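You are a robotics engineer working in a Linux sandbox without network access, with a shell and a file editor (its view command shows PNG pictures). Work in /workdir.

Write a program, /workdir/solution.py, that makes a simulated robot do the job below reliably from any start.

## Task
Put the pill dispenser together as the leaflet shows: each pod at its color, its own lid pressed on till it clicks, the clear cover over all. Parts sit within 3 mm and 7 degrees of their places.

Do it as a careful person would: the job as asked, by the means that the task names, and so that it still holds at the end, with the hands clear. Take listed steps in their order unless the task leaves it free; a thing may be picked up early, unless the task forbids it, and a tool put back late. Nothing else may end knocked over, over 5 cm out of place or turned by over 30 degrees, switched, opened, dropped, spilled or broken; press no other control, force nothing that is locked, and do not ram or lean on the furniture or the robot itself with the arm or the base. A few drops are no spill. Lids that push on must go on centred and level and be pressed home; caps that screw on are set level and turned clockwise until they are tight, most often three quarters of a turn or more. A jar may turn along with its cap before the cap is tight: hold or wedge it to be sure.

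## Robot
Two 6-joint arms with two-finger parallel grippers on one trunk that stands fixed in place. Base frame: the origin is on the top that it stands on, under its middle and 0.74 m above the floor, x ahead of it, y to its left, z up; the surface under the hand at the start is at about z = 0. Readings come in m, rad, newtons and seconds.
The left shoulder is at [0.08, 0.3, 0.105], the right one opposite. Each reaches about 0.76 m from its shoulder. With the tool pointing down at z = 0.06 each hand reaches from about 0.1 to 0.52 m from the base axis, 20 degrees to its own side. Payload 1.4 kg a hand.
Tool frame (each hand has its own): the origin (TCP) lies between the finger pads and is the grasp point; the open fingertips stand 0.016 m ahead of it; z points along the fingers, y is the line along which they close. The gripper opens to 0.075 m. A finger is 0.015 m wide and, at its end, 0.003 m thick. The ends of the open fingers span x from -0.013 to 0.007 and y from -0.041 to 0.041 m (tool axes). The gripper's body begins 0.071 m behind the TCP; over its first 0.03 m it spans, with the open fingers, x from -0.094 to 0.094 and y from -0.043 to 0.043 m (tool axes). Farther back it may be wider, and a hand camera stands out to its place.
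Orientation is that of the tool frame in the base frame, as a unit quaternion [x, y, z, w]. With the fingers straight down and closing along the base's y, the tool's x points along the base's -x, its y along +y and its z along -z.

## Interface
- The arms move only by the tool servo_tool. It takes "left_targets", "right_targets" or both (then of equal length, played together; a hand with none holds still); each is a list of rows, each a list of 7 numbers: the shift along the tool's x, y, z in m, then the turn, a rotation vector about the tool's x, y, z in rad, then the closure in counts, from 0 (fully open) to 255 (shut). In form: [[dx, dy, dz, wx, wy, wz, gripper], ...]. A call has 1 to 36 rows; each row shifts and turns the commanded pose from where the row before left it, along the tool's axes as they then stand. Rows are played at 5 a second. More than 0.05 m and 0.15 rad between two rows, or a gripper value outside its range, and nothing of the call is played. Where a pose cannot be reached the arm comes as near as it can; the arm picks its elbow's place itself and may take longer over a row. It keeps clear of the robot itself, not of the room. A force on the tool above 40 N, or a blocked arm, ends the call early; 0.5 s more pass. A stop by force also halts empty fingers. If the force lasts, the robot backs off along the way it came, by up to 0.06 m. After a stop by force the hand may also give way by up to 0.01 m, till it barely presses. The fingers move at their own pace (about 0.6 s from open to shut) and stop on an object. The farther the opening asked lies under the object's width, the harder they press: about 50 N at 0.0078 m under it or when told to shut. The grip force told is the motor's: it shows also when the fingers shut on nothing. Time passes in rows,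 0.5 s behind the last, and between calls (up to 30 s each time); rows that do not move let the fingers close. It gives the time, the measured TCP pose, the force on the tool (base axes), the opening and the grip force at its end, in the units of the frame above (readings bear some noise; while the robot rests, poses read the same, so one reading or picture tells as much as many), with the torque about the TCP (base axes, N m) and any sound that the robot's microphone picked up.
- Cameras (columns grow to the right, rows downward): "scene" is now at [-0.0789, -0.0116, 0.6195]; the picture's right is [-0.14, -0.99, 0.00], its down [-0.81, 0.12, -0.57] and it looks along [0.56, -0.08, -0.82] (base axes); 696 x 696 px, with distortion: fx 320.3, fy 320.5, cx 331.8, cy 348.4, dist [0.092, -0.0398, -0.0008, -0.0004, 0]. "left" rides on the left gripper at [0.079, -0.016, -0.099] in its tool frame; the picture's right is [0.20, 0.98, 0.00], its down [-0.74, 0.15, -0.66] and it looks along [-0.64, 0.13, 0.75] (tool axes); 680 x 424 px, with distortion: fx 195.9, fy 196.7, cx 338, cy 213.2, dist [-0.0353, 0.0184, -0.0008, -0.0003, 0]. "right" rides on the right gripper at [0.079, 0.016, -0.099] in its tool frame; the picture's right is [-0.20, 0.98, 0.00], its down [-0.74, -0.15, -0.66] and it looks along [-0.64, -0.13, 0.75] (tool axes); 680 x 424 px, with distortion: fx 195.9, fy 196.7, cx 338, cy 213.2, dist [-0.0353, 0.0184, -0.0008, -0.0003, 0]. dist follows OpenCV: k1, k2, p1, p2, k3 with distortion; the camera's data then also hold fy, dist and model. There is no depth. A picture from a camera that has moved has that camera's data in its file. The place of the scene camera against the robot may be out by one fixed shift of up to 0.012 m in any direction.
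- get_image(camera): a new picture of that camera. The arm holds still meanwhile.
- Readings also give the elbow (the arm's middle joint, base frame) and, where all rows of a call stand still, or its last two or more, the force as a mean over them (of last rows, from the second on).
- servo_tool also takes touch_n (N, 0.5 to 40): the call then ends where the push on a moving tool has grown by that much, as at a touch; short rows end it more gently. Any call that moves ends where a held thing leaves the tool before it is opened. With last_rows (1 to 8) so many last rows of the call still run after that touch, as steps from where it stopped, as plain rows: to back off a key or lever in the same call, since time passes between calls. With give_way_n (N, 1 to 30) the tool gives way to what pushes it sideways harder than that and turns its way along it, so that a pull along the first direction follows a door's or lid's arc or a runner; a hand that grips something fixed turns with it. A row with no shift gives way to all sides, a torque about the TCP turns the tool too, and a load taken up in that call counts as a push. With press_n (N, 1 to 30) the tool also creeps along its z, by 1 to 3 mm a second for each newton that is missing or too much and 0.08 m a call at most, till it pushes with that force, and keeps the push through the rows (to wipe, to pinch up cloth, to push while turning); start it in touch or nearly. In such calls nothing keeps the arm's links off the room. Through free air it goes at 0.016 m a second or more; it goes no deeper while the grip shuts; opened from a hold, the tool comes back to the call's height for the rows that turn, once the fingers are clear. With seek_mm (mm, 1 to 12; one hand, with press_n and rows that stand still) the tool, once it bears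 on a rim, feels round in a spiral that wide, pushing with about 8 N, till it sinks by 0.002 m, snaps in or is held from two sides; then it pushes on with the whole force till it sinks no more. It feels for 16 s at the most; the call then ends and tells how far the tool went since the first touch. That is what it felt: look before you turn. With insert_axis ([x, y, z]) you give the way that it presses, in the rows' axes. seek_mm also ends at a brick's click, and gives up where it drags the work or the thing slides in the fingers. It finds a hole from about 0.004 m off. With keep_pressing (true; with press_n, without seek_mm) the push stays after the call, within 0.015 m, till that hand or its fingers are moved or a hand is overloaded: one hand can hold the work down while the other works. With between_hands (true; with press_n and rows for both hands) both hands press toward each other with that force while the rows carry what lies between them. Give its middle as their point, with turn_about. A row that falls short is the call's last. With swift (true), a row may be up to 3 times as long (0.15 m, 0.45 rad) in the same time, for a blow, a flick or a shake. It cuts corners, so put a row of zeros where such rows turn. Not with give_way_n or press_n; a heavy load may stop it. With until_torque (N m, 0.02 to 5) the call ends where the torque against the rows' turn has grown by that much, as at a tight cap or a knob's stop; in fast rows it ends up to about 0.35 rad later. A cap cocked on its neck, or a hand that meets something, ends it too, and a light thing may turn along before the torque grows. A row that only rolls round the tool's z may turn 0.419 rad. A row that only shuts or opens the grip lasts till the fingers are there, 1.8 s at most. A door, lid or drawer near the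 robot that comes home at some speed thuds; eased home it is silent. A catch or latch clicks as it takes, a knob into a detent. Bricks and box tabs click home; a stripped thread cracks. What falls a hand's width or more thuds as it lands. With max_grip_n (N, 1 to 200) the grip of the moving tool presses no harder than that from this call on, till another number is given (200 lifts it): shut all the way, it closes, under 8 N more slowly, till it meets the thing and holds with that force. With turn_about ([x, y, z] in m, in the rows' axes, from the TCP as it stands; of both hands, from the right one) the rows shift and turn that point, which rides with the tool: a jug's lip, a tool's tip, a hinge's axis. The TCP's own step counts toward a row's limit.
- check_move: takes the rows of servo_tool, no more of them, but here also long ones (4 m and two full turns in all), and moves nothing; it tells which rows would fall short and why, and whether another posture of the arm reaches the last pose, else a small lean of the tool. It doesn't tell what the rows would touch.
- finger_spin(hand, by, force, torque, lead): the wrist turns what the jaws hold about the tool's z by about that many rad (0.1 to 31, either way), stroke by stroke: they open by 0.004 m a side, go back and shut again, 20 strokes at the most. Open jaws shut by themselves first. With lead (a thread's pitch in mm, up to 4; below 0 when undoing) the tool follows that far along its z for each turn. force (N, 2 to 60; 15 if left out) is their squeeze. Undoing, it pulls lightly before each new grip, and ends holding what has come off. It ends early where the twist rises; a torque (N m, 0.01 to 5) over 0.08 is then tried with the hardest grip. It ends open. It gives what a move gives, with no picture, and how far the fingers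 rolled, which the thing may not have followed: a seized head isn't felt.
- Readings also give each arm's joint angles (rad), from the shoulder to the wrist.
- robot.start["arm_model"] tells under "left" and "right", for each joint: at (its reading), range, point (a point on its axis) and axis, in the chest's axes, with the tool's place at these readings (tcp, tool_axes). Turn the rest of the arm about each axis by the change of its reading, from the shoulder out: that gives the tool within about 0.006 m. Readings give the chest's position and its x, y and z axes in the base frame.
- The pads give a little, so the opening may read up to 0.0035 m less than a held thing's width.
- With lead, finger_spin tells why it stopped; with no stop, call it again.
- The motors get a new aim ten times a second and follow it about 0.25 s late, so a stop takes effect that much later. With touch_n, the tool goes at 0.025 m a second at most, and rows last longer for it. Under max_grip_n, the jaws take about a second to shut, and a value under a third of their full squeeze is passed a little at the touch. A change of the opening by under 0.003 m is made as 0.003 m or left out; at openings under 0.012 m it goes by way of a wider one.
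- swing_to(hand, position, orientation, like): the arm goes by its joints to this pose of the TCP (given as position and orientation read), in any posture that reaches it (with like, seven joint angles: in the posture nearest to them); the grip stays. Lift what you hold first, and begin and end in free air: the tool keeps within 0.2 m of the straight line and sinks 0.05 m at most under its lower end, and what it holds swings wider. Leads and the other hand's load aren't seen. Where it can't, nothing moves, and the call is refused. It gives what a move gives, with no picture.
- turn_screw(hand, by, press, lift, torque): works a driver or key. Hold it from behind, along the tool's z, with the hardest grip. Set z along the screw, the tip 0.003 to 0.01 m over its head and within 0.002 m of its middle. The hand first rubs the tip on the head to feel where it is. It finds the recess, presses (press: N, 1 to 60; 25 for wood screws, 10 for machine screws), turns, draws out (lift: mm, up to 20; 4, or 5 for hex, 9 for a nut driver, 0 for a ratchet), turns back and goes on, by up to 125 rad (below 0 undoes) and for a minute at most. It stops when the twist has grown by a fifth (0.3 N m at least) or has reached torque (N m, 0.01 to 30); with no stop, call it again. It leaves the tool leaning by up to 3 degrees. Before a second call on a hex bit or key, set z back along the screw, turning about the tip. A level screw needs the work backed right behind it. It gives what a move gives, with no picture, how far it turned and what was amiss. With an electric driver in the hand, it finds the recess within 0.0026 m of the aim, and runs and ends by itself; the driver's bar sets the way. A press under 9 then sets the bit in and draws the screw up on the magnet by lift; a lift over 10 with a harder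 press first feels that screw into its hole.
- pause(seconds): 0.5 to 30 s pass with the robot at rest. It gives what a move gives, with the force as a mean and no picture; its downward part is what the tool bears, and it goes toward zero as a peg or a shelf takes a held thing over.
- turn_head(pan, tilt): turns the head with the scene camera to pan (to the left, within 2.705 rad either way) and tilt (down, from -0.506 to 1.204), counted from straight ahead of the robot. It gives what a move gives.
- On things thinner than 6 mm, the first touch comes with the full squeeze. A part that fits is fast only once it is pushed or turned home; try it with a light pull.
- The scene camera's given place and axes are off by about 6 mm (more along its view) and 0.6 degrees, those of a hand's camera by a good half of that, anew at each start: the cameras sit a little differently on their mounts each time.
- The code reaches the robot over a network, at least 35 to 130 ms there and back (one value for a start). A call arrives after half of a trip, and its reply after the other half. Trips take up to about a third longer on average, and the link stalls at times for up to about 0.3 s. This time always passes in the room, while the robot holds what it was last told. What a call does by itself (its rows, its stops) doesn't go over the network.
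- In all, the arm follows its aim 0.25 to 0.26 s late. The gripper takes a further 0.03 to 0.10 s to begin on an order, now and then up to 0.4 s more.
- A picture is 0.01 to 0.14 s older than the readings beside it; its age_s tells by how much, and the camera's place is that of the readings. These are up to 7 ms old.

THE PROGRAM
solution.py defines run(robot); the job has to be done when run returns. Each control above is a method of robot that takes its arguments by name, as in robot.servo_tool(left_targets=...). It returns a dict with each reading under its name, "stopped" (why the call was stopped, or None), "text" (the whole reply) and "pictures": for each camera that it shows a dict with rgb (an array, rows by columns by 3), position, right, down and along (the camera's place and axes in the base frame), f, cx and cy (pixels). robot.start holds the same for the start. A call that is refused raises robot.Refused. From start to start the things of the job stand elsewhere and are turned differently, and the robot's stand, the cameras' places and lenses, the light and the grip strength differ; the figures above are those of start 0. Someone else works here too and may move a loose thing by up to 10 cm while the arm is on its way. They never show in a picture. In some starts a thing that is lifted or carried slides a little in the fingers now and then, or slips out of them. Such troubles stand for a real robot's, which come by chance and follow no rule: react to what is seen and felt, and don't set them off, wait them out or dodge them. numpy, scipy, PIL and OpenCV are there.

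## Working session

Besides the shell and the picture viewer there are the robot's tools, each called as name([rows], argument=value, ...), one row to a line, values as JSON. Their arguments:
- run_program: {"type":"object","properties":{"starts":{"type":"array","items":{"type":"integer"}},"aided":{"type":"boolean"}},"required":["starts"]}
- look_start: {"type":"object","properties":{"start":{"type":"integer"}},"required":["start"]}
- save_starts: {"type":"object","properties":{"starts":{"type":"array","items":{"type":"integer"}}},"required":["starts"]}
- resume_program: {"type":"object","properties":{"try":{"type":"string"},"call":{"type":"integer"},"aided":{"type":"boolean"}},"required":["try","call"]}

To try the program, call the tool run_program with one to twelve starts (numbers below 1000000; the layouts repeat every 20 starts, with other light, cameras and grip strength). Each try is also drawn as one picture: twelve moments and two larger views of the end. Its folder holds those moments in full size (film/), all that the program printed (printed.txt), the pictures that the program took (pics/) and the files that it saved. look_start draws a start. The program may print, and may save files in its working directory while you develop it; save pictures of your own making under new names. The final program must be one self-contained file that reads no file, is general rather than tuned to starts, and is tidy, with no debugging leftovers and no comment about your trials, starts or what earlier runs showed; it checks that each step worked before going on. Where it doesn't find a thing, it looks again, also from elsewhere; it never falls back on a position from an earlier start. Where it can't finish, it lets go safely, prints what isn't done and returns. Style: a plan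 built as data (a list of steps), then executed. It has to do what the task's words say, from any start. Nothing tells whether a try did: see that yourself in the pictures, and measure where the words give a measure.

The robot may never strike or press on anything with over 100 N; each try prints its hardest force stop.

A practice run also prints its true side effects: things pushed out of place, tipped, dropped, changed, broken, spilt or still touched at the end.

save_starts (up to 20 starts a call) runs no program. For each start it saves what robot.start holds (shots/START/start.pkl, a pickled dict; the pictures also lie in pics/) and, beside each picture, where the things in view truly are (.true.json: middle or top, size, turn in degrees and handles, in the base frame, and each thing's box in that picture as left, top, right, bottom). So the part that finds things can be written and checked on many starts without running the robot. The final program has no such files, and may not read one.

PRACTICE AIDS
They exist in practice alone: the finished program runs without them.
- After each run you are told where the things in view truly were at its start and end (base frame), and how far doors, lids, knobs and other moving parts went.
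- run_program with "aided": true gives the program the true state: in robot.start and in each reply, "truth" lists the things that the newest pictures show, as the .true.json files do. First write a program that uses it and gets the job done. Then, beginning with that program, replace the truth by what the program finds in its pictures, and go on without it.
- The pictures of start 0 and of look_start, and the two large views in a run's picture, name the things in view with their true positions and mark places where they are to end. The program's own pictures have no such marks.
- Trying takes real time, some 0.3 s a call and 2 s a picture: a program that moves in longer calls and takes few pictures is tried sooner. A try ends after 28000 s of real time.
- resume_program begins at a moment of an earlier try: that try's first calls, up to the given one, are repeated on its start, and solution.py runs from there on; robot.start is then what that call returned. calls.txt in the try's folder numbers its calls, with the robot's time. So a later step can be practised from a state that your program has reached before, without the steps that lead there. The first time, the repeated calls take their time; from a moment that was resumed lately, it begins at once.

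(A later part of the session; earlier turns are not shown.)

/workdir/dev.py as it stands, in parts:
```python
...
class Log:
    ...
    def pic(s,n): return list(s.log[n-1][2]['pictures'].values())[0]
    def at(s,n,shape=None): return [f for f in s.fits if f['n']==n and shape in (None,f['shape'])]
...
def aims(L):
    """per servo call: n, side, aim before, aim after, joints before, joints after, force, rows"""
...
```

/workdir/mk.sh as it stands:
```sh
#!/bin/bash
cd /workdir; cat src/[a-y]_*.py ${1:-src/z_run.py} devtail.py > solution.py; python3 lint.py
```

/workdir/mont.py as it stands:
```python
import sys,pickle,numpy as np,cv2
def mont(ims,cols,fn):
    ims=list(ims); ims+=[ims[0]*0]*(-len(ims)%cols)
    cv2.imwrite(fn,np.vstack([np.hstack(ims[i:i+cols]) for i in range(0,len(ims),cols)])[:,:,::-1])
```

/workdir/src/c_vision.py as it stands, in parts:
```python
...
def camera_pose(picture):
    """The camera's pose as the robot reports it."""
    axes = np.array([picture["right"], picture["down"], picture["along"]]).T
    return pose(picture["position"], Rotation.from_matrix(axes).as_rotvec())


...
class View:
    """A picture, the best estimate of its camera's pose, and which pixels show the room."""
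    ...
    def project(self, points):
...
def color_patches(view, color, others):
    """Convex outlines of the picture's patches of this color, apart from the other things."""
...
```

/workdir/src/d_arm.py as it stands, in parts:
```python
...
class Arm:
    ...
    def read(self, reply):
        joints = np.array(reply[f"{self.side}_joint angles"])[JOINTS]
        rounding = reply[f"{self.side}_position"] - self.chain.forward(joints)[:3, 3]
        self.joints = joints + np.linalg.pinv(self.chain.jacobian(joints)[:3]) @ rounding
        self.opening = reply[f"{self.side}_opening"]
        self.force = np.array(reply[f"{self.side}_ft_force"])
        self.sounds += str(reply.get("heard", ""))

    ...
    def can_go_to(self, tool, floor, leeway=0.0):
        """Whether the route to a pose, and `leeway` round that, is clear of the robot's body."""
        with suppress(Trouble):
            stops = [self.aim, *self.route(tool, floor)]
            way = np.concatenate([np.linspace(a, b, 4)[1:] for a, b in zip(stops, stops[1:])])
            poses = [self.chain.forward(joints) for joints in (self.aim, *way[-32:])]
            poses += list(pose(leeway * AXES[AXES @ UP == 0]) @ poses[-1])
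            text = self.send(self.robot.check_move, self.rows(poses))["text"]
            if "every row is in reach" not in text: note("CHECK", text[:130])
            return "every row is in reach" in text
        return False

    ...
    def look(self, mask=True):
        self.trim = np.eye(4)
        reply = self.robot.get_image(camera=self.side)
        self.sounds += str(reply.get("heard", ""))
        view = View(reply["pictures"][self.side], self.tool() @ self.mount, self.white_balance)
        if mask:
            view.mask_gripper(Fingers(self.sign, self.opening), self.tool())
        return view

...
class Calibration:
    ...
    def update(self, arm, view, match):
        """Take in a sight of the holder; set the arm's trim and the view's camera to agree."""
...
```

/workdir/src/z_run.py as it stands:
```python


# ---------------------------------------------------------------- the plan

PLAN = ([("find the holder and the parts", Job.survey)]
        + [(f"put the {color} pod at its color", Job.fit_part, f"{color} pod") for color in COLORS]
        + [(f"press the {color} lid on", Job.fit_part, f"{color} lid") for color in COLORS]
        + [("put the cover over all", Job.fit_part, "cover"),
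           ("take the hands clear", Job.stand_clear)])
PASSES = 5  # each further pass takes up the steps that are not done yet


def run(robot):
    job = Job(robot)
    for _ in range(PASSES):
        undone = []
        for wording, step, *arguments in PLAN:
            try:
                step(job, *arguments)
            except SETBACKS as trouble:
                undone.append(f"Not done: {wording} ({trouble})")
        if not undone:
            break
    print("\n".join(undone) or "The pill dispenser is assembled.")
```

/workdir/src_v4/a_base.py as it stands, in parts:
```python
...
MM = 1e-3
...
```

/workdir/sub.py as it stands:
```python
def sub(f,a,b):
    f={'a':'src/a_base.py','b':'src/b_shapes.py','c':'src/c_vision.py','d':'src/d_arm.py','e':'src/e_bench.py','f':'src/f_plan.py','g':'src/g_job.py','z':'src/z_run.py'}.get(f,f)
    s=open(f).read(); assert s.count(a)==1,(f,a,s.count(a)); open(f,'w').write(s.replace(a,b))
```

run_program(starts=[56,57,58], aided=true)

```text
start 56: the program ran to its end; ended at 562 s after 429 calls; force stops 0; side effects: none; picture: runs/024_start56/film.png
truly, at the start (base frame, m): red pill pod middle [0.293, 0.102, 0.014], turned 126.0 degrees; orange pill pod middle [0.227, 0.016, 0.014], turned -79.0 degrees; yellow pill pod middle [0.355, 0.163, 0.014], turned -18.0 degrees; green pill pod middle [0.227, 0.21, 0.012], turned -38.0 degrees; teal pill pod middle [0.415, 0.073, 0.014], turned -71.0 degrees; blue pill pod middle [0.192, 0.122, 0.014], turned 16.0 degrees; purple pill pod middle [0.328, 0.052, 0.014], turned -75.0 degrees; dispenser cover middle [0.43, -0.089, 0.02], turned -71.0 degrees; red pod lid middle [0.338, -0.392, 0.005], turned -80.0 degrees; orange pod lid middle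 [0.519, -0.265, 0.005], turned -39.0 degrees; yellow pod lid middle [0.396, -0.328, 0.005], turned 91.0 degrees; green pod lid middle [0.513, -0.351, 0.005], turned -75.0 degrees; teal pod lid middle [0.261, -0.266, 0.005], turned -76.0 degrees; blue pod lid middle [0.426, -0.371, 0.005], turned -74.0 degrees; purple pod lid middle [0.397, -0.445, 0.005], turned -82.0 degrees; pill pod holder middle [0.33, -0.137, 0.01], turned -77.0 degrees
truly, at the end (base frame, m): red pill pod middle [0.312, -0.034, 0.026], turned 103.0 degrees; orange pill pod middle [0.32, -0.068, 0.026], turned -76.0 degrees; yellow pill pod middle [0.327, -0.101, 0.026], turned -77.0 degrees; green pill pod middle [0.227, 0.21, 0.012], turned -38.0 degrees; teal pill pod middle [0.415, 0.073, 0.014], turned -71.0 degrees; blue pill pod middle [0.192, 0.122, 0.014], turned 16.0 degrees; purple pill pod middle [0.328, 0.052, 0.014], turned -75.0 degrees; dispenser cover middle [0.334, -0.135, 0.032], turned -77.0 degrees; red pod lid middle [0.312, -0.034, 0.04], turned -77.0 degrees; orange pod lid middle [0.32, -0.068, 0.04], turned -76.0 degrees; yellow pod lid middle [0.327, -0.101, 0.04], turned -77.0 degrees; green pod lid middle [0.513, -0.351, 0.005], turned -75.0 degrees; teal pod lid middle [0.261, -0.266, 0.005], turned -76.0 degrees; blue pod lid middle [0.426, -0.371, 0.005], turned -74.0 degrees; purple pod lid middle [0.397, -0.445, 0.005], turned -82.0 degrees; pill pod holder middle [0.33, -0.137, 0.01], turned -77.0 degrees
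cover: it is not right down over seven upright pods
cover: the orange lid is not on its seat
The pill dispenser is assembled.

start 57: the program ran to its end; ended at 562 s after 422 calls; force stops 0; side effects: none; picture: runs/024_start57/film.png
truly, at the start (base frame, m): red pill pod middle [0.356, 0.247, 0.019], turned 138.0 degrees; orange pill pod middle [0.203, 0.105, 0.019], turned -124.0 degrees; yellow pill pod middle [0.419, 0.298, 0.019], turned 54.0 degrees; green pill pod middle [0.266, 0.281, 0.019], turned -79.0 degrees; teal pill pod middle [0.427, 0.184, 0.019], turned -71.0 degrees; blue pill pod middle [0.175, 0.187, 0.019], turned -98.0 degrees; purple pill pod middle [0.339, 0.164, 0.019], turned -75.0 degrees; dispenser cover middle [0.464, 0.003, 0.025], turned -77.0 degrees; red pod lid middle [0.369, -0.285, 0.011], turned 149.0 degrees; orange pod lid middle [0.51, -0.176, 0.011], turned -72.0 degrees; yellow pod lid middle [0.444, -0.178, 0.011], turned -176.0 degrees; green pod lid middle [0.541, -0.236, 0.011], turned 180.0 degrees; teal pod lid middle [0.261, -0.216, 0.009], turned -121.0 degrees; blue pod lid middle [0.464, -0.25, 0.011], turned -6.0 degrees; purple pod lid middle [0.408, -0.333, 0.011], turned -82.0 degrees; coral towel middle [0.46, -0.547, 0.021], its own corners [[0.396, -0.446, 0.005], [0.382, -0.559, 0.006], [0.389, -0.68, 0.007], [0.431, -0.457, 0.042]], 29% lying open
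truly, at the end (base frame, m): red pill pod middle [0.324, 0.078, 0.031], turned 102.0 degrees; orange pill pod middle [0.331, 0.044, 0.031], turned -77.0 degrees; yellow pill pod middle [0.34, 0.01, 0.031], turned -77.0 degrees; green pill pod middle [0.266, 0.281, 0.019], turned -79.0 degrees; teal pill pod middle [0.427, 0.185, 0.019], turned -71.0 degrees; blue pill pod middle [0.174, 0.187, 0.018], turned -97.0 degrees; purple pill pod middle [0.339, 0.164, 0.019], turned -75.0 degrees; dispenser cover middle [0.347, -0.023, 0.037], turned -77.0 degrees; red pod lid middle [0.324, 0.078, 0.045], turned -78.0 degrees; orange pod lid middle [0.331, 0.044, 0.045], turned -77.0 degrees; yellow pod lid middle [0.34, 0.01, 0.045], turned -77.0 degrees; green pod lid middle [0.541, -0.236, 0.011], turned 180.0 degrees; teal pod lid middle [0.261, -0.216, 0.009], turned -121.0 degrees; blue pod lid middle [0.464, -0.25, 0.011], turned -6.0 degrees; purple pod lid middle [0.408, -0.333, 0.011], turned -82.0 degrees; coral towel middle [0.46, -0.547, 0.021], its own corners [[0.396, -0.446, 0.005], [0.382, -0.559, 0.006], [0.389, -0.68, 0.007], [0.431, -0.457, 0.042]], 29% lying open
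cover: it is not right down over seven upright pods
cover: the orange lid is not on its seat
The pill dispenser is assembled.

start 58: the program ran to its end; ended at 682 s after 457 calls; force stops 0; side effects: none; picture: runs/024_start58/film.png
truly, at the start (base frame, m): red pill pod middle [0.334, 0.206, 0.019], turned -82.0 degrees; orange pill pod middle [0.202, 0.134, 0.019], turned 174.0 degrees; yellow pill pod middle [0.442, 0.22, 0.019], turned 137.0 degrees; green pill pod middle [0.3, 0.291, 0.019], turned 89.0 degrees; teal pill pod middle [0.428, 0.148, 0.019], turned -80.0 degrees; blue pill pod middle [0.239, 0.231, 0.019], turned -176.0 degrees; purple pill pod middle [0.339, 0.141, 0.019], turned -84.0 degrees; dispenser cover middle [0.453, -0.024, 0.025], turned -84.0 degrees; red pod lid middle [0.282, -0.3, 0.01], turned -89.0 degrees; orange pod lid middle [0.457, -0.221, 0.01], turned -81.0 degrees; yellow pod lid middle [0.377, -0.237, 0.01], turned 36.0 degrees; green pod lid middle [0.468, -0.317, 0.01], turned -21.0 degrees; teal pod lid middle [0.223, -0.183, 0.01], turned -53.0 degrees; blue pod lid middle [0.399, -0.319, 0.01], turned 164.0 degrees; purple pod lid middle [0.355, -0.382, 0.01], turned -77.0 degrees; pill pod board middle [0.353, -0.044, 0.002], turned -86.0 degrees
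truly, at the end (base frame, m): red pill pod middle [0.31, 0.057, 0.031], turned -86.0 degrees; orange pill pod middle [0.312, 0.023, 0.031], turned 94.0 degrees; yellow pill pod middle [0.315, -0.012, 0.031], turned 95.0 degrees; green pill pod middle [0.3, 0.291, 0.019], turned 89.0 degrees; teal pill pod middle [0.428, 0.148, 0.019], turned -80.0 degrees; blue pill pod middle [0.239, 0.231, 0.019], turned -176.0 degrees; purple pill pod middle [0.339, 0.141, 0.019], turned -84.0 degrees; dispenser cover middle [0.319, -0.047, 0.037], turned -85.0 degrees; red pod lid middle [0.31, 0.057, 0.044], turned -85.0 degrees; orange pod lid middle [0.312, 0.023, 0.044], turned -86.0 degrees; yellow pod lid middle [0.315, -0.012, 0.044], turned -85.0 degrees; green pod lid middle [0.468, -0.317, 0.01], turned -21.0 degrees; teal pod lid middle [0.223, -0.183, 0.01], turned -53.0 degrees; blue pod lid middle [0.399, -0.319, 0.01], turned 164.0 degrees; purple pod lid middle [0.355, -0.382, 0.01], turned -77.0 degrees; coral towel middle [0.352, -0.58, 0.02], its own corners [[0.303, -0.471, 0.004], [0.272, -0.581, 0.005], [0.261, -0.701, 0.006], [0.336, -0.487, 0.041]], 29% lying open
cover: it is not right down over seven upright pods
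cover: the orange lid is not on its seat
The pill dispenser is assembled.
```

```bash
cd /workdir && python3 - <<'E'
import re,glob,numpy as np
R=[]
for f in glob.glob('runs/024*/notes.txt'):
    for m in re.finditer(r'touch \S+ \[\S+ \S+ (\S+)\]\n#\d+ gap (.*?) (-?[\d.]+) T',open(f).read()): R.append((m[2]=='cover',float(m[3]),float(m[3])-.12*float(m[1])))
R=np.array(R)
for k in (0,1): x=R[R[:,0]==k]; print(len(x),x.mean(0).round(2),x.std(0).round(2))
from sub import sub
sub('e',' + GIVE * arm.force[2] - top[2]',' - top[2]')
sub('d','GIVE = 0.12 * MM  # how far an arm bends per newton, unseen by its readings\n','')
sub('g','''to click a lid on
''','''to click a lid on
GIVE = 0.12 * MM  # how far an arm bends per newton, unseen by its readings
''')
E
./mk.sh; cat lint.py | head -30; cat ok.py | head -20
```

```text
13 [0.   1.59 0.15] [0.   0.63 0.64]
12 [1.   1.61 0.09] [0.   0.47 0.41]
import sys,dis,builtins,ast,re,collections
src=open('/workdir/solution.py').read(); code=compile(src,'s','exec'); G={}; exec(code,G)
def walk(c):
    for i in dis.get_instructions(c):
        if i.opname=='LOAD_GLOBAL' and i.argval not in G and not hasattr(builtins,i.argval) and i.argval!='_OUT': print('UNDEFINED',i.argval,'in',c.co_name)
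    for k in c.co_consts:
        if hasattr(k,'co_code'): walk(k)
walk(code)
main=src.split('# ---- development logging')[0]; tree=ast.parse(main); W=collections.Counter(re.findall(r'\w+',main))
defined=set()
for n in ast.walk(tree):
    if isinstance(n,(ast.FunctionDef,ast.ClassDef)):
        defined.add(n.name)
        if W[n.name]<2 and n.name!='run': print('UNUSED',n.name)
    if isinstance(n,ast.Attribute) and isinstance(n.ctx,ast.Store): defined.add(n.attr)
    if isinstance(n,ast.Name) and isinstance(n.ctx,ast.Store):
        defined.add(n.id)
        if W[n.id]<2: print('UNUSED',n.id)
for n in ast.walk(tree):
    if isinstance(n,ast.Attribute) and n.attr not in defined and re.search(r'(^|\.)(self|bench|arm|part|hold|grasp|planner|view|shape)$',ast.unparse(n.value)): print('ATTR?',ast.unparse(n))
if '-l' in sys.argv:
    for i,l in enumerate(main.split('\n'),1):
        if len(l)>100 and 'note(' not in l: print('LONG',i,l.strip()[:60])
# verdict from last truth in an aided run's log
import pickle,glob,sys,numpy as np
for run in sorted(glob.glob('runs/'+sys.argv[1])):
    st,log,_=pickle.load(open(run+'/log.pkl','rb')); T={t['name']:t for t in st.get('truth',[])}; H0=None
    for _,_,o in log:
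        T.update({t['name']:t for t in o.get('truth',[])})
        if H0 is None: H0=T.get('pill pod holder')
    H=T['pill pod holder']; a=np.radians(H['yaw']); R=np.array([[np.cos(a),np.sin(a),0],[-np.sin(a),np.cos(a),0],[0,0,1]]); out=[]
    for k,c in enumerate('red orange yellow green teal blue purple'.split()+['']):
        for nm,z,per in ((c+' pill pod',16,180),(c+' pod lid',29.5,360)) if c else (('dispenser cover',22,180),):
            t=T[nm]; d=R@(np.array(t['centre'])-H['centre'])*1e3-(35*(k-3) if c else 0,5.5,z); dy=(t['yaw']-H['yaw']+per/2)%per-per/2
            out.append((np.linalg.norm(d),abs(dy),t['tilt'],nm))
    print(run[5:],len(log),'worst %.1f mm %s'%(max(out)[0],max(out)[3]),'yaw',max(o[1] for o in out),'tilt',max(o[2] for o in out),'holder moved %.0f mm'%(1e3*np.linalg.norm(np.subtract(H['centre'],H0['centre']))))
```

run_program(starts=[55,59,60,61,62,65,67,70], aided=true)

```text
start 55: the program ran to its end; ended at 903 s after 738 calls; force stops 0; side effects: none; picture: runs/025_start55/film.png
truly, at the start (base frame, m): red pill pod middle [0.291, 0.162, 0.011], turned -86.0 degrees; orange pill pod middle [0.129, 0.058, 0.009], turned 153.0 degrees; yellow pill pod middle [0.359, 0.21, 0.011], turned 151.0 degrees; green pill pod middle [0.272, 0.268, 0.009], turned 102.0 degrees; teal pill pod middle [0.381, 0.097, 0.011], turned -84.0 degrees; blue pill pod middle [0.065, 0.117, 0.005], turned -141.0 degrees; purple pill pod middle [0.291, 0.097, 0.011], turned -88.0 degrees; dispenser cover middle [0.357, -0.084, 0.017], turned -79.0 degrees; red pod lid middle [0.203, -0.338, 0.002], turned -93.0 degrees; orange pod lid middle [0.347, -0.271, 0.002], turned -12.0 degrees; yellow pod lid middle [0.293,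 -0.273, 0.002], turned -96.0 degrees; green pod lid middle [0.352, -0.35, 0.002], turned 30.0 degrees; teal pod lid middle [0.121, -0.184, -0.001], turned -121.0 degrees; blue pod lid middle [0.293, -0.338, 0.002], turned -87.0 degrees; purple pod lid middle [0.248, -0.403, 0.002], turned -95.0 degrees; pill dispenser leaflet middle [0.559, -0.118, 0.123], turned -90.0 degrees
truly, at the end (base frame, m): red pill pod middle [0.256, 0.015, 0.023], turned -90.0 degrees; orange pill pod middle [0.257, -0.018, 0.023], turned -90.0 degrees; yellow pill pod middle [0.257, -0.054, 0.023], turned 90.0 degrees; green pill pod middle [0.257, -0.089, 0.023], turned 91.0 degrees; teal pill pod middle [0.257, -0.123, 0.023], turned -89.0 degrees; blue pill pod middle [0.258, -0.158, 0.023], turned -90.0 degrees; purple pill pod middle [0.258, -0.192, 0.023], turned -90.0 degrees; dispenser cover middle [0.257, -0.087, 0.029], turned -90.0 degrees; red pod lid middle [0.256, 0.015, 0.036], turned -90.0 degrees; orange pod lid middle [0.257, -0.018, 0.036], turned -90.0 degrees; yellow pod lid middle [0.257, -0.054, 0.036], turned -90.0 degrees; green pod lid middle [0.257, -0.089, 0.036], turned -89.0 degrees; teal pod lid middle [0.257, -0.123, 0.036], turned -89.0 degrees; blue pod lid middle [0.258, -0.158, 0.036], turned -90.0 degrees; purple pod lid middle [0.258, -0.192, 0.036], turned -90.0 degrees; coral towel middle [0.252, -0.623, 0.012], its own corners [[0.211, -0.51, -0.003], [0.173, -0.618, -0.003], [0.153, -0.737, -0.002], [0.243, -0.529, 0.033]], 29% lying open
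green lid: it has shifted in the fingers
purple lid: it has shifted in the fingers
The pill dispenser is assembled.

start 59: the program ran to its end; ended at 804 s after 569 calls; force stops 0; side effects: none; picture: runs/025_start59/film.png
truly, at the start (base frame, m): red pill pod middle [0.283, 0.252, 0.011], turned -78.0 degrees; orange pill pod middle [0.168, 0.104, 0.011], turned 32.0 degrees; yellow pill pod middle [0.375, 0.254, 0.011], turned 20.0 degrees; green pill pod middle [0.23, 0.31, 0.011], turned -84.0 degrees; teal pill pod middle [0.382, 0.201, 0.011], turned -76.0 degrees; blue pill pod middle [0.167, 0.266, 0.011], turned 156.0 degrees; purple pill pod middle [0.311, 0.174, 0.011], turned 59.0 degrees; dispenser cover middle [0.403, 0.017, 0.017], turned -82.0 degrees; red pod lid middle [0.263, -0.289, 0.002], turned 3.0 degrees; orange pod lid middle [0.434, -0.166, 0.002], turned -77.0 degrees; yellow pod lid middle [0.324, -0.172, 0.002], turned -17.0 degrees; green pod lid middle [0.452, -0.278, 0.002], turned -166.0 degrees; teal pod lid middle [0.178, -0.192, -0.001], turned -150.0 degrees; blue pod lid middle [0.381, -0.24, 0.002], turned 136.0 degrees; purple pod lid middle [0.319, -0.314, 0.002], turned -87.0 degrees; pill dispenser leaflet middle [0.574, 0.121, 0.123], turned -80.0 degrees
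truly, at the end (base frame, m): red pill pod middle [0.268, 0.104, 0.023], turned -82.0 degrees; orange pill pod middle [0.275, 0.069, 0.023], turned 98.0 degrees; yellow pill pod middle [0.279, 0.035, 0.023], turned -82.0 degrees; green pill pod middle [0.283, 0.0, 0.023], turned -82.0 degrees; teal pill pod middle [0.289, -0.033, 0.023], turned -82.0 degrees; blue pill pod middle [0.293, -0.069, 0.023], turned -82.0 degrees; purple pill pod middle [0.299, -0.103, 0.023], turned 98.0 degrees; dispenser cover middle [0.284, 0.002, 0.029], turned -82.0 degrees; red pod lid middle [0.268, 0.104, 0.036], turned -82.0 degrees; orange pod lid middle [0.275, 0.069, 0.036], turned -82.0 degrees; yellow pod lid middle [0.279, 0.035, 0.036], turned -82.0 degrees; green pod lid middle [0.283, 0.0, 0.036], turned -82.0 degrees; teal pod lid middle [0.289, -0.033, 0.036], turned -81.0 degrees; blue pod lid middle [0.293, -0.069, 0.036], turned -82.0 degrees; purple pod lid middle [0.299, -0.103, 0.036], turned -82.0 degrees; coral towel middle [0.353, -0.531, 0.012], its own corners [[0.297, -0.425, -0.003], [0.274, -0.537, -0.003], [0.271, -0.658, -0.002], [0.331, -0.439, 0.033]], 29% lying open
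yellow pod: it does not come to rest over its seat
The pill dispenser is assembled.

start 60: the program ran to its end; ended at 932 s after 640 calls; force stops 0; side effects: none; picture: runs/025_start60/film.png
truly, at the start (base frame, m): red pill pod middle [0.357, 0.209, 0.019], turned -82.0 degrees; orange pill pod middle [0.133, 0.107, 0.013], turned 87.0 degrees; yellow pill pod middle [0.447, 0.215, 0.019], turned -83.0 degrees; green pill pod middle [0.308, 0.271, 0.019], turned -88.0 degrees; teal pill pod middle [0.419, 0.154, 0.019], turned -167.0 degrees; blue pill pod middle [0.208, 0.225, 0.019], turned -63.0 degrees; purple pill pod middle [0.362, 0.144, 0.019], turned -84.0 degrees; dispenser cover middle [0.46, -0.034, 0.025], turned -86.0 degrees; red pod lid middle [0.314, -0.298, 0.011], turned -122.0 degrees; orange pod lid middle [0.44, -0.217, 0.011], turned 7.0 degrees; yellow pod lid middle [0.388, -0.225, 0.011], turned -92.0 degrees; green pod lid middle [0.46, -0.297, 0.011], turned -51.0 degrees; teal pod lid middle [0.237, -0.173, 0.011], turned 8.0 degrees; blue pod lid middle [0.393, -0.29, 0.011], turned -83.0 degrees; purple pod lid middle [0.38, -0.376, 0.011], turned 15.0 degrees; pill pod holder middle [0.335, -0.043, 0.015], turned -86.0 degrees
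truly, at the end (base frame, m): red pill pod middle [0.335, 0.061, 0.031], turned 94.0 degrees; orange pill pod middle [0.336, 0.027, 0.031], turned 94.0 degrees; yellow pill pod middle [0.338, -0.009, 0.031], turned -86.0 degrees; green pill pod middle [0.341, -0.043, 0.031], turned -86.0 degrees; teal pill pod middle [0.343, -0.077, 0.031], turned 94.0 degrees; blue pill pod middle [0.346, -0.112, 0.031], turned -86.0 degrees; purple pill pod middle [0.347, -0.146, 0.031], turned -86.0 degrees; dispenser cover middle [0.341, -0.044, 0.037], turned -86.0 degrees; red pod lid middle [0.335, 0.061, 0.045], turned -86.0 degrees; orange pod lid middle [0.336, 0.027, 0.045], turned -87.0 degrees; yellow pod lid middle [0.338, -0.009, 0.045], turned -86.0 degrees; green pod lid middle [0.341, -0.043, 0.045], turned -86.0 degrees; teal pod lid middle [0.343, -0.077, 0.045], turned -86.0 degrees; blue pod lid middle [0.346, -0.112, 0.045], turned -86.0 degrees; purple pod lid middle [0.347, -0.146, 0.045], turned -86.0 degrees; coral towel middle [0.371, -0.577, 0.021], its own corners [[0.323, -0.467, 0.005], [0.292, -0.577, 0.006], [0.28, -0.698, 0.007], [0.356, -0.484, 0.042]], 29% lying open
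red pod: stopped in row 11 (left hand): the held thing left the tool; the commanded pose is now the measured one
orange lid: stopped in row 7 (left hand): the held thing left the tool; the commanded pose is now the measured one
The pill dispenser is assembled.

start 61: the program ran to its end; ended at 766 s after 544 calls; force stops 0; side effects: none; picture: runs/025_start61/film.png
truly, at the start (base frame, m): red pill pod middle [0.412, 0.186, 0.014], turned -98.0 degrees; orange pill pod middle [0.229, 0.126, 0.011], turned -133.0 degrees; yellow pill pod middle [0.5, 0.167, 0.014], turned -99.0 degrees; green pill pod middle [0.378, 0.304, 0.012], turned -56.0 degrees; teal pill pod middle [0.468, 0.114, 0.014], turned 27.0 degrees; blue pill pod middle [0.273, 0.191, 0.014], turned 70.0 degrees; purple pill pod middle [0.398, 0.122, 0.014], turned -100.0 degrees; dispenser cover middle [0.443, -0.076, 0.02], turned -102.0 degrees; red pod lid middle [0.22, -0.285, 0.005], turned -105.0 degrees; orange pod lid middle [0.4, -0.273, 0.005], turned -83.0 degrees; yellow pod lid middle [0.341, -0.233, 0.005], turned 97.0 degrees; green pod lid middle [0.407, -0.373, 0.005], turned 49.0 degrees; teal pod lid middle [0.128, -0.165, -0.001], turned -93.0 degrees; blue pod lid middle [0.308, -0.303, 0.005], turned -99.0 degrees; purple pod lid middle [0.273, -0.367, 0.005], turned 152.0 degrees; pill pod board middle [0.36, -0.059, -0.003], turned -102.0 degrees
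truly, at the end (base frame, m): red pill pod middle [0.347, 0.05, 0.026], turned -102.0 degrees; orange pill pod middle [0.339, 0.016, 0.026], turned -102.0 degrees; yellow pill pod middle [0.332, -0.018, 0.026], turned -102.0 degrees; green pill pod middle [0.326, -0.052, 0.026], turned -102.0 degrees; teal pill pod middle [0.318, -0.086, 0.026], turned -102.0 degrees; blue pill pod middle [0.311, -0.12, 0.026], turned 78.0 degrees; purple pill pod middle [0.304, -0.154, 0.026], turned -101.0 degrees; dispenser cover middle [0.325, -0.053, 0.032], turned -102.0 degrees; red pod lid middle [0.347, 0.05, 0.039], turned -102.0 degrees; orange pod lid middle [0.339, 0.016, 0.039], turned -102.0 degrees; yellow pod lid middle [0.332, -0.018, 0.039], turned -102.0 degrees; green pod lid middle [0.326, -0.052, 0.039], turned -102.0 degrees; teal pod lid middle [0.318, -0.086, 0.039], turned -102.0 degrees; blue pod lid middle [0.311, -0.12, 0.039], turned -102.0 degrees; purple pod lid middle [0.304, -0.154, 0.039], turned -101.0 degrees; coral towel middle [0.208, -0.573, 0.015], its own corners [[0.192, -0.454, 0.0], [0.131, -0.552, 0.0], [0.087, -0.664, 0.001], [0.219, -0.48, 0.036]], 29% lying open
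The pill dispenser is assembled.

start 62: the program ran to its end; ended at 660 s after 490 calls; force stops 0; side effects: none; picture: runs/025_start62/film.png
truly, at the start (base frame, m): red pill pod middle [0.32, 0.212, 0.016], turned 50.0 degrees; orange pill pod middle [0.189, 0.034, 0.016], turned 35.0 degrees; yellow pill pod middle [0.392, 0.203, 0.016], turned -75.0 degrees; green pill pod middle [0.246, 0.237, 0.016], turned -80.0 degrees; teal pill pod middle [0.422, 0.136, 0.016], turned -139.0 degrees; blue pill pod middle [0.194, 0.161, 0.016], turned -161.0 degrees; purple pill pod middle [0.318, 0.12, 0.016], turned -76.0 degrees; dispenser cover middle [0.441, -0.042, 0.022], turned -78.0 degrees; red pod lid middle [0.324, -0.324, 0.008], turned -81.0 degrees; orange pod lid middle [0.486, -0.222, 0.008], turned -73.0 degrees; yellow pod lid middle [0.398, -0.241, 0.008], turned -84.0 degrees; green pod lid middle [0.525, -0.284, 0.008], turned -12.0 degrees; teal pod lid middle [0.26, -0.285, 0.008], turned 132.0 degrees; blue pod lid middle [0.404, -0.323, 0.008], turned -148.0 degrees; purple pod lid middle [0.367, -0.414, 0.008], turned 126.0 degrees; pill pod holder middle [0.318, -0.069, 0.012], turned -78.0 degrees
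truly, at the end (base frame, m): red pill pod middle [0.301, 0.033, 0.028], turned 103.0 degrees; orange pill pod middle [0.309, -0.001, 0.028], turned 103.0 degrees; yellow pill pod middle [0.316, -0.035, 0.028], turned -77.0 degrees; green pill pod middle [0.324, -0.069, 0.028], turned -77.0 degrees; teal pill pod middle [0.332, -0.103, 0.028], turned 103.0 degrees; blue pill pod middle [0.34, -0.136, 0.028], turned -77.0 degrees; purple pill pod middle [0.347, -0.171, 0.028], turned -77.0 degrees; dispenser cover middle [0.325, -0.068, 0.034], turned -78.0 degrees; red pod lid middle [0.301, 0.033, 0.042], turned -77.0 degrees; orange pod lid middle [0.309, -0.001, 0.042], turned -77.0 degrees; yellow pod lid middle [0.316, -0.035, 0.042], turned -77.0 degrees; green pod lid middle [0.324, -0.069, 0.042], turned -78.0 degrees; teal pod lid middle [0.332, -0.103, 0.042], turned -77.0 degrees; blue pod lid middle [0.34, -0.136, 0.042], turned -77.0 degrees; purple pod lid middle [0.347, -0.171, 0.042], turned -77.0 degrees; coral towel middle [0.432, -0.592, 0.018], its own corners [[0.369, -0.49, 0.002], [0.354, -0.604, 0.003], [0.36, -0.725, 0.004], [0.404, -0.502, 0.039]], 29% lying open
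The pill dispenser is assembled.

start 65: the program ran to its end; ended at 1792 s after 1277 calls; force stops 0; side effects: none; picture: runs/025_start65/film.png
truly, at the start (base frame, m): red pill pod middle [0.33, 0.261, 0.014], turned 96.0 degrees; orange pill pod middle [0.097, 0.073, 0.008], turned 11.0 degrees; yellow pill pod middle [0.383, 0.311, 0.014], turned 130.0 degrees; green pill pod middle [0.272, 0.34, 0.014], turned -109.0 degrees; teal pill pod middle [0.418, 0.213, 0.014], turned -71.0 degrees; blue pill pod middle [0.196, 0.215, 0.014], turned -174.0 degrees; purple pill pod middle [0.33, 0.192, 0.014], turned -75.0 degrees; dispenser cover middle [0.455, 0.032, 0.02], turned -77.0 degrees; red pod lid middle [0.342, -0.252, 0.006], turned -80.0 degrees; orange pod lid middle [0.511, -0.172, 0.006], turned 85.0 degrees; yellow pod lid middle [0.428, -0.167, 0.006], turned -29.0 degrees; green pod lid middle [0.522, -0.234, 0.006], turned -164.0 degrees; teal pod lid middle [0.238, -0.206, 0.0], turned 8.0 degrees; blue pod lid middle [0.43, -0.231, 0.006], turned -74.0 degrees; purple pod lid middle [0.401, -0.305, 0.006], turned -82.0 degrees; coral towel middle [0.454, -0.518, 0.016], its own corners [[0.389, -0.417, 0.0], [0.376, -0.531, 0.001], [0.383, -0.652, 0.002], [0.424, -0.429, 0.037]], 29% lying open
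truly, at the end (base frame, m): red pill pod middle [0.315, 0.106, 0.026], turned 103.0 degrees; orange pill pod middle [0.322, 0.072, 0.026], turned -77.0 degrees; yellow pill pod middle [0.331, 0.039, 0.026], turned 103.0 degrees; green pill pod middle [0.339, 0.004, 0.026], turned 103.0 degrees; teal pill pod middle [0.346, -0.029, 0.026], turned -77.0 degrees; blue pill pod middle [0.354, -0.064, 0.026], turned 103.0 degrees; purple pill pod middle [0.362, -0.096, 0.026], turned -77.0 degrees; dispenser cover middle [0.455, 0.032, 0.02], turned -77.0 degrees; red pod lid middle [0.315, 0.106, 0.04], turned -77.0 degrees; orange pod lid middle [0.322, 0.072, 0.04], turned -77.0 degrees; yellow pod lid middle [0.331, 0.039, 0.04], turned -77.0 degrees; green pod lid middle [0.521, -0.226, 0.006], turned -164.0 degrees; teal pod lid middle [0.346, -0.029, 0.04], turned -77.0 degrees; blue pod lid middle [0.354, -0.064, 0.04], turned -77.0 degrees; purple pod lid middle [0.362, -0.096, 0.04], turned -77.0 degrees; coral towel middle [0.454, -0.518, 0.016], its own corners [[0.389, -0.417, 0.0], [0.376, -0.531, 0.001], [0.383, -0.652, 0.002], [0.424, -0.429, 0.037]], 29% lying open
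green lid: stopped in row 3 (right hand): the held thing left the tool; the commanded pose is now the measured one
green lid: it is nowhere to be seen
green lid: it is nowhere to be seen
green lid: it is nowhere to be seen
green lid: it is nowhere to be seen
green lid: it is nowhere to be seen
green lid: it is nowhere to be seen
green lid: it is nowhere to be seen
green lid: it is nowhere to be seen
green lid: it is nowhere to be seen
green lid: it is nowhere to be seen
green lid: it is nowhere to be seen
green lid: it is nowhere to be seen
green lid: it is nowhere to be seen
green lid: the right arm fell short
green lid: it is nowhere to be seen
green lid: it is nowhere to be seen
green lid: it is nowhere to be seen
green lid: it is nowhere to be seen
green lid: it is nowhere to be seen
green lid: it is nowhere to be seen
green lid: the right arm fell short
green lid: it is nowhere to be seen
green lid: it is nowhere to be seen
green lid: it is nowhere to be seen
green lid: it is nowhere to be seen
green lid: it is nowhere to be seen
green lid: the right arm fell short
green lid: it is nowhere to be seen
green lid: it is nowhere to be seen
Not done: press the green lid on (it could not be seated)
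Not done: put the cover over all (a step that it builds on is not done)

start 67: the program ran to its end; ended at 767 s after 629 calls; force stops 0; side effects: none; picture: runs/025_start67/film.png
truly, at the start (base frame, m): red pill pod middle [0.3, 0.299, 0.017], turned 94.0 degrees; orange pill pod middle [0.119, 0.185, 0.011], turned -14.0 degrees; yellow pill pod middle [0.385, 0.318, 0.017], turned -144.0 degrees; green pill pod middle [0.229, 0.324, 0.017], turned -59.0 degrees; teal pill pod middle [0.39, 0.233, 0.017], turned -77.0 degrees; blue pill pod middle [0.17, 0.282, 0.017], turned 3.0 degrees; purple pill pod middle [0.301, 0.222, 0.017], turned -81.0 degrees; dispenser cover middle [0.387, 0.063, 0.023], turned 96.0 degrees; red pod lid middle [0.245, -0.227, 0.008], turned -146.0 degrees; orange pod lid middle [0.411, -0.144, 0.008], turned -109.0 degrees; yellow pod lid middle [0.328, -0.155, 0.008], turned 176.0 degrees; green pod lid middle [0.452, -0.239, 0.008], turned 80.0 degrees; teal pod lid middle [0.098, -0.153, 0.002], turned 179.0 degrees; blue pod lid middle [0.387, -0.223, 0.008], turned -163.0 degrees; purple pod lid middle [0.315, -0.279, 0.008], turned -88.0 degrees; coral towel middle [0.344, -0.498, 0.019], its own corners [[0.29, -0.39, 0.003], [0.265, -0.502, 0.003], [0.259, -0.622, 0.004], [0.324, -0.405, 0.039]], 29% lying open
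truly, at the end (base frame, m): red pill pod middle [0.276, 0.137, 0.029], turned 97.0 degrees; orange pill pod middle [0.28, 0.103, 0.029], turned -83.0 degrees; yellow pill pod middle [0.283, 0.069, 0.029], turned 97.0 degrees; green pill pod middle [0.288, 0.034, 0.029], turned -83.0 degrees; teal pill pod middle [0.292, 0.0, 0.029], turned -83.0 degrees; blue pill pod middle [0.296, -0.035, 0.029], turned 97.0 degrees; purple pill pod middle [0.301, -0.069, 0.029], turned -83.0 degrees; dispenser cover middle [0.288, 0.033, 0.035], turned 96.0 degrees; red pod lid middle [0.276, 0.137, 0.043], turned -83.0 degrees; orange pod lid middle [0.28, 0.103, 0.043], turned -83.0 degrees; yellow pod lid middle [0.283, 0.069, 0.043], turned -83.0 degrees; green pod lid middle [0.288, 0.034, 0.043], turned -83.0 degrees; teal pod lid middle [0.292, 0.0, 0.043], turned -83.0 degrees; blue pod lid middle [0.296, -0.035, 0.043], turned -83.0 degrees; purple pod lid middle [0.301, -0.069, 0.043], turned -83.0 degrees; coral towel middle [0.344, -0.498, 0.019], its own corners [[0.29, -0.39, 0.003], [0.265, -0.502, 0.003], [0.259, -0.622, 0.004], [0.324, -0.405, 0.039]], 29% lying open
The pill dispenser is assembled.

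start 70: the program ran to its end; ended at 814 s after 677 calls; force stops 0; side effects: none; picture: runs/025_start70/film.png
truly, at the start (base frame, m): red pill pod middle [0.29, 0.341, 0.015], turned -172.0 degrees; orange pill pod middle [0.122, 0.23, 0.012], turned 50.0 degrees; yellow pill pod middle [0.368, 0.312, 0.015], turned -79.0 degrees; green pill pod middle [0.237, 0.352, 0.015], turned 34.0 degrees; teal pill pod middle [0.377, 0.248, 0.015], turned -76.0 degrees; blue pill pod middle [0.149, 0.305, 0.015], turned -85.0 degrees; purple pill pod middle [0.313, 0.241, 0.015], turned 7.0 degrees; dispenser cover middle [0.398, 0.064, 0.021], turned -82.0 degrees; red pod lid middle [0.259, -0.208, 0.006], turned -85.0 degrees; orange pod lid middle [0.451, -0.101, 0.006], turned -23.0 degrees; yellow pod lid middle [0.383, -0.135, 0.006], turned -147.0 degrees; green pod lid middle [0.411, -0.202, 0.006], turned -82.0 degrees; teal pod lid middle [0.203, -0.131, 0.006], turned -12.0 degrees; blue pod lid middle [0.348, -0.196, 0.006], turned -79.0 degrees; purple pod lid middle [0.303, -0.257, 0.006], turned -138.0 degrees; coral towel middle [0.346, -0.484, 0.016], its own corners [[0.29, -0.378, 0.001], [0.267, -0.49, 0.001], [0.263, -0.61, 0.002], [0.324, -0.392, 0.037]], 29% lying open
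truly, at the end (base frame, m): red pill pod middle [0.264, 0.151, 0.027], turned 98.0 degrees; orange pill pod middle [0.27, 0.117, 0.027], turned -82.0 degrees; yellow pill pod middle [0.275, 0.082, 0.027], turned -82.0 degrees; green pill pod middle [0.28, 0.047, 0.027], turned -82.0 degrees; teal pill pod middle [0.284, 0.014, 0.027], turned -82.0 degrees; blue pill pod middle [0.289, -0.022, 0.027], turned -82.0 degrees; purple pill pod middle [0.294, -0.056, 0.027], turned -82.0 degrees; dispenser cover middle [0.28, 0.046, 0.033], turned -82.0 degrees; red pod lid middle [0.264, 0.151, 0.04], turned -82.0 degrees; orange pod lid middle [0.27, 0.117, 0.04], turned -82.0 degrees; yellow pod lid middle [0.275, 0.082, 0.04], turned -82.0 degrees; green pod lid middle [0.28, 0.047, 0.04], turned -82.0 degrees; teal pod lid middle [0.284, 0.014, 0.04], turned -82.0 degrees; blue pod lid middle [0.289, -0.022, 0.04], turned -82.0 degrees; purple pod lid middle [0.294, -0.056, 0.04], turned -82.0 degrees; coral towel middle [0.346, -0.484, 0.016], its own corners [[0.29, -0.378, 0.001], [0.267, -0.49, 0.001], [0.263, -0.61, 0.002], [0.324, -0.392, 0.037]], 29% lying open
blue pod: it is no longer where it was
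red lid: it has shifted in the fingers
yellow lid: it has shifted in the fingers
The pill dispenser is assembled.
```

```bash
cd /workdir && python3 ok.py '025*' | cut -c1-90; python3 st.py '025*' | head -6; f=runs/025_start65/notes.txt; grep "green lid\|errors" $f | head -12 | cut -c1-170; grep -m3 "fell short\|out of reach" $f | cut -c1-260; grep -B17 "does not come" runs/025_start59/notes.txt | grep miss | cut -c1-90; grep -n -B1 -A2 "^LEAFLET" src/b_shapes.py
```

```text
025_start55 738 worst 2.5 mm red pod lid yaw 1.0 tilt 0 holder moved 0 mm
025_start59 569 worst 1.8 mm orange pod lid yaw 1.0 tilt 0 holder moved 1 mm
025_start60 640 worst 2.2 mm red pod lid yaw 1.0 tilt 0 holder moved 0 mm
025_start61 544 worst 1.1 mm orange pod lid yaw 1.0 tilt 0 holder moved 1 mm
025_start62 490 worst 1.1 mm purple pod lid yaw 1.0 tilt 0 holder moved 1 mm
025_start65 1277 worst 295.8 mm green pod lid yaw 87.0 tilt 0 holder moved 0 mm
025_start67 629 worst 2.4 mm red pod lid yaw 1.0 tilt 0 holder moved 0 mm
025_start70 677 worst 1.9 mm dispenser cover yaw 0.0 tilt 0 holder moved 1 mm
pod left 50 looks 3.8 landings [(0, 1), (1, 42), (2, 6), (3, 1)]
pod right 7 looks 4.9 landings [(1, 5), (2, 1), (4, 1)]
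lid left 10 looks 3.1 landings [(1, 9), (2, 1)]
lid right 45 looks 4.0 landings [(1, 35), (2, 6), (3, 1), (4, 2), (5, 1)]
cover left 4 looks 5.2 landings [(1, 4)]
cover right 3 looks 4.0 landings [(1, 3)]
#13 errors [3.9 -17.1 -4.6 -2.9 17.1 -12.3 19.0 -0.4 3.6 -0.1 0.1 0.7] <336.8 1.5 3.0 0.0 0.0 -76.6>
#22 errors [-12.5 -9.7 -7.0 -7.0 -8.1 74.0 25.5 -0.2 3.1 -0.2 -0.2 0.6] <339.6 0.1 0.5 0.0 0.0 -77.1>
#286 plan green lid right 0.16 0.042 0.061 0.16 direct
#288 sight green lid 0.729 <524.8 -240.6 0.7 0.0 0.0 15.4> 
#290 plan green lid right 0.08 0.042 0.061 0.198 direct
#292 sight green lid 0.694 <523.8 -239.7 -0.3 0.0 0.0 15.9> 
#294 sight green lid 0.684 <524.6 -238.6 -0.2 0.0 0.0 16.3> 
#298 TROUBLE green lid stopped in row 3 (right hand): the held thing left the tool; the commanded pose is now the measured one
#312 hunt green lid [528.3 -239.6 10.1] 0 None T[521, -226, 6] -164.0 0
#333 TROUBLE green lid it is nowhere to be seen
#343 hunt green lid [528.3 -239.6 10.1] 0 None T[521, -226, 6] -164.0 0
#364 TROUBLE green lid it is nowhere to be seen
#815 REPLY servo_tool None None ['right hand out of reach, approached as far as the arm can: row 6 (row 6: joint 4 at its end (1 is at the shoulder); short by 0.012 m and 0.052 rad)']
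#815 TROUBLE green lid the right arm fell short
#1029 REPLY servo_tool None None ['right hand out of reach, approached as far as the arm can: row 7 (row 7: joint 4 at its end (1 is at the shoulder); short by 0.013 m and 0.052 rad)']
#81 miss <0.0 -2.0 37.1 0.1 0.4 0.4> T[277, 35, 61] -82.0 1
#83 miss <-4.3 2.0 19.8 0.5 0.7 0.1> T[280, 40, 44] -82.0 1
#85 miss <-4.2 1.7 19.6 0.6 1.3 -0.2> T[280, 40, 44] -82.0 1
#87 miss <-4.2 1.3 19.2 0.7 2.1 -0.5> T[279, 40, 43] -83.0 2
#89 miss <-4.2 1.2 19.1 0.6 2.5 -0.7> T[279, 40, 43] -83.0 3
#91 miss <-4.2 1.0 19.0 0.8 3.0 -0.9> T[279, 40, 43] -83.0 3
#93 miss <-4.3 0.9 19.0 0.8 3.1 -0.9> T[278, 40, 43] -83.0 4
#95 miss <-4.4 0.7 18.8 0.8 3.4 -1.0> T[278, 40, 43] -83.0 4
#97 miss <-4.5 0.4 18.6 0.8 3.8 -1.1> T[278, 40, 43] -83.0 5
127-TAG = plain_shape(box(17, 8, -1, 1, y=-36.1))  # a label, in the frame of the pod that it names
128:LEAFLET = plain_shape(box(240, 60, 0, 300, y=325))  # where it may stand, in the holder's frame
129-
130-# Points on the gripper's body, on the camera and on the wrist, in the tool frame.
```

```bash
cd /workdir && grep -n "POCKET_PITCH.*=" src/b_shapes.py; sed -n '/^def centroid/,/^def color_agreement/p;/^def sight_lines/,/^def find_tumbled/p' src/c_vision.py; python3 - <<'E'
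exec(open('dev.py').read())
L=Log('025_start65')
wb=L.at(294)[0]['wb']; print(wb)
for n in range(298,334):
    nm,k,o=L.log[n-1]
    if nm=='get_image':
        p=L.pic(n); v=View(p,camera_pose(p),wb if k['camera']=='right' else 1.0); px=v.project(np.array([[.521,-.226,.011]]))[0].round().astype(int)
        if 0<px[0]<v.hue.shape[1] and 0<px[1]<v.hue.shape[0]: print(n,k,px,v.hue[px[1],px[0]],v.saturation[px[1],px[0]],len(color_patches(v,'green',[])))
    elif n<313: print(n,nm,o['text'][:90] if nm=='check_move' else '')
P=[]
for r in glob.glob('runs/025*'):
    T={}
    for _,_,o in pickle.load(open(r+'/log.pkl','rb'))[1]: T.update({x['name']:x for x in o.get('truth',[])})
    P.append(norm(np.subtract(T['red pill pod']['centre'],T['purple pill pod']['centre']))/6*1e3)
print(np.round(P,2),T['pill pod holder']['size'],T['dispenser cover']['size'])
E
```

```text
13:POCKET_PITCH, POCKET_Y = 35 * MM, 5.5 * MM
def centroid(hull):
    moments = cv2.moments(hull)
    return np.array([moments["m10"], moments["m01"]]) / max(moments["m00"], 1e-9)


def color_patches(view, color, others):
    """Convex outlines of the picture's patches of this color, apart from the other things."""
    purity, patches = view.purity(color) * view.without(others), []
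    for least in (0.24, 0.36, 0.5):
        mask = cv2.morphologyEx(np.uint8(purity > least), cv2.MORPH_CLOSE, np.ones((3, 3)))
        for contour in cv2.findContours(mask, cv2.RETR_EXTERNAL, cv2.CHAIN_APPROX_SIMPLE)[0]:
            if cv2.contourArea(contour) < 50:
                continue
            hull = hull_of(contour)
            if all(overlap(hull, other) < 0.85 for other in patches):
                patches.append(hull)
    return patches


def overlap(first, second):
    """Intersection over union of two convex outlines."""
    both = np.concatenate([first, second])
    low, scale = both.min(0), 63 / max(np.ptp(both, axis=0).max(), 1)
    masks = np.zeros((2, 64, 64), np.uint8)
    for mask, hull in zip(masks, (first, second)):
        cv2.fillConvexPoly(mask, np.round((hull - low) * scale).astype(np.int32), 1)
    return masks.all(0).sum() / masks.any(0).sum()


def poses_for_patch(view, patch, shape, ground):
    """Upright poses of the shape on the ground that would show as this patch, likeliest first."""
    centred, height, middle = pose(-shape.middle), ground + shape.middle[2], centroid(patch)
    place = view.on_level(middle, height)
    if place is None:
        return []
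    rated = []
    for yaw in np.arange(0, np.pi, 15 * DEG):
        hull = view.outline(shape, upright(place, yaw) @ centred)
        if not 0.4 < cv2.contourArea(patch) / cv2.contourArea(hull) < 1.7:
            continue
        shift = middle - centroid(hull)
        better = view.on_level(middle + shift, height)
        if better is not None:
            rated.append((overlap(patch, hull + shift), upright(better, yaw) @ centred))
    return [guess for value, guess in sorted(rated, key=lambda r: -r[0]) if value > 0.5]


def color_agreement(view, shape, place, color, others=()):
def sight_lines(view, shape, color, ground, others):
    """For each patch that may be this part, the lowest and highest point that it may lie at."""
    for patch in color_patches(view, color, others):
        low, high = (view.on_level(centroid(patch), ground + height) for height in (0, 0.055))
        if low is not None:
            if 0.15 < cv2.contourArea(patch) / cv2.contourArea(view.outline(shape, pose(low))) < 4:
                yield np.array([low, high])


def outline_score(view, shape, color, ground, others):
    """A function that rates poses of a part: its color reaches to its outline and ends there."""
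    block = Shape([shape.bounds], outline_edges(shape.bounds, COLORED, 0, 0), 8 * MM)
    colored = np.tanh((view.purity(color) - 0.27) / 0.12) * view.without(others)
    colored = cv2.GaussianBlur(colored, (0, 0), 1)

    def score(poses):
        sight = (inv(poses) @ view.camera)[:, None, :3, 3] - block.point
        on_outline = (sight * block.face).sum(2) * (sight * block.side).sum(2) < 0
        middle = view.project(carry(poses, [shape.middle]))
        rays = view.project(carry(poses, block.point)) - middle
        votes = sum(np.sign(1 - scale) * sample(colored, middle + scale * rays)
                    for scale in (0.7, 0.92, 1.06, 1.25)) / 4
        sunk = np.maximum(ground - 0.012 - shape.heights(poses).min(1), 0)
        return (votes * on_outline).sum(1) / (on_outline.sum(1) + 1e-6) - 20 * sunk

    return score


def find_tumbled(views, shape, color, ground, others, wanted):
[0.92 1.   1.08]
298 servo_tool 
299 servo_tool 
300 servo_tool 
301 servo_tool 
302 servo_tool 
303 servo_tool 
304 {'camera': 'scene'} [450 314] 101.86224 0.412948 5
305 check_move right hand would fall short: row 25 (row 25: joint 4 at its end (1 is at the shoulder); sh
306 check_move right hand would fall short: row 25 (row 25: joint 4 at its end (1 is at the shoulder); sh
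307 check_move right hand would fall short: row 25 (row 25: joint 4 at its end (1 is at the shoulder); sh
308 check_move right hand would fall short: row 25 (row 25: joint 4 at its end (1 is at the shoulder); sh
309 check_move right hand would fall short: row 25 (row 25: joint 4 at its end (1 is at the shoulder); sh
310 check_move right hand would fall short: row 25 (row 25: joint 4 at its end (1 is at the shoulder); sh
311 check_move right hand would fall short: row 25 (row 25: joint 4 at its end (1 is at the shoulder); sh
312 check_move right hand would fall short: row 25 (row 25: joint 4 at its end (1 is at the shoulder); sh
315 {'camera': 'scene'} [450 314] 100.95389 0.41840997 4
322 {'camera': 'left'} [170 281] 32.28619 0.18931329 6
324 {'camera': 'left'} [355 308] 27.328968 0.13764994 3
329 {'camera': 'right'} [495 212] 121.34875 0.12681204 3
331 {'camera': 'right'} [329 260] 120.697235 0.19908385 4
333 {'camera': 'right'} [160 233] 124.27022 0.19917758 5
[34.57 34.88 34.5  34.75 34.86 34.85 34.56 34.59] [0.264, 0.077, 0.02] [0.254, 0.056, 0.04]
```

```bash
cd /workdir && python3 - <<'E'
exec(open('dev.py').read())
L=Log('025_start65'); A=[a for a in aims(L) if a['s']=='right']
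print(A[0]['arm'].chain.limits.T)
for a in A:
    if 326<a['n']<340 or 780<a['n']<822:
        print(a['n'],len(a['k']['right_targets']),a['a1'],((a['q1']-a['a1'])*1e3).round(), 'out of reach' in a['o']['text'])
E
```

```text
[[-2.58 -1.54  0.03 -1.54  0.03 -2.06]
 [ 3.02  2.06  3.05  1.54  3.11  2.06]]
328 11 [-0.4  -0.05  1.7   1.51  1.55  0.01] [ -2.   3.   5.  -5.  -3. -10.] False
330 11 [ 0.3  -0.05  1.71  1.51  1.55  0.01] [ -2.  -0.   4.  -6.  -5. -10.] False
332 11 [ 1.   -0.05  1.71  1.51  1.55  0.02] [ -4.   3.   4.  -4.  -7. -10.] False
334 18 [-0.6  -0.23  1.96  1.33  1.55  0.01] [ 3.  4.  2. -1.  7.  9.] False
782 11 [ 0.3  -0.05  1.71  1.51  1.55  0.01] [-34.   5. -33.  21.  -9. -35.] False
784 11 [ 1.   -0.05  1.71  1.51  1.55  0.01] [-29. -12. -20.  21.  -8. -33.] False
786 18 [-0.6  -0.23  1.96  1.33  1.55  0.01] [-17.  29. -52.  33.   1. -14.] False
797 14 [ 0.5  -0.23  1.96  1.33  1.55  0.01] [-42.  -5. -31.  33. -12. -42.] False
799 14 [-0.6  -0.23  1.96  1.33  1.55  0.01] [-25.  23. -45.  30.  -1. -16.] False
809 9 [-1.1  -0.05  1.71  1.51  1.55  0.01] [ -5.  30. -54.  19.  -2.  -7.] False
811 11 [-0.4  -0.05  1.71  1.51  1.55  0.01] [-23.  25. -52.  19.  -4. -21.] False
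813 11 [ 0.3  -0.05  1.71  1.51  1.55  0.01] [-39.   6. -34.  19.  -8. -38.] False
815 11 [ 1.   -0.05  1.71  1.51  1.55  0.01] [-329.  -10.  -24.   22.   -8.  -38.] True
816 16 [-0.28 -0.26  2.    1.32  1.57  0.04] [-322.   30.  -43.   22.  -11.  -29.] False
```

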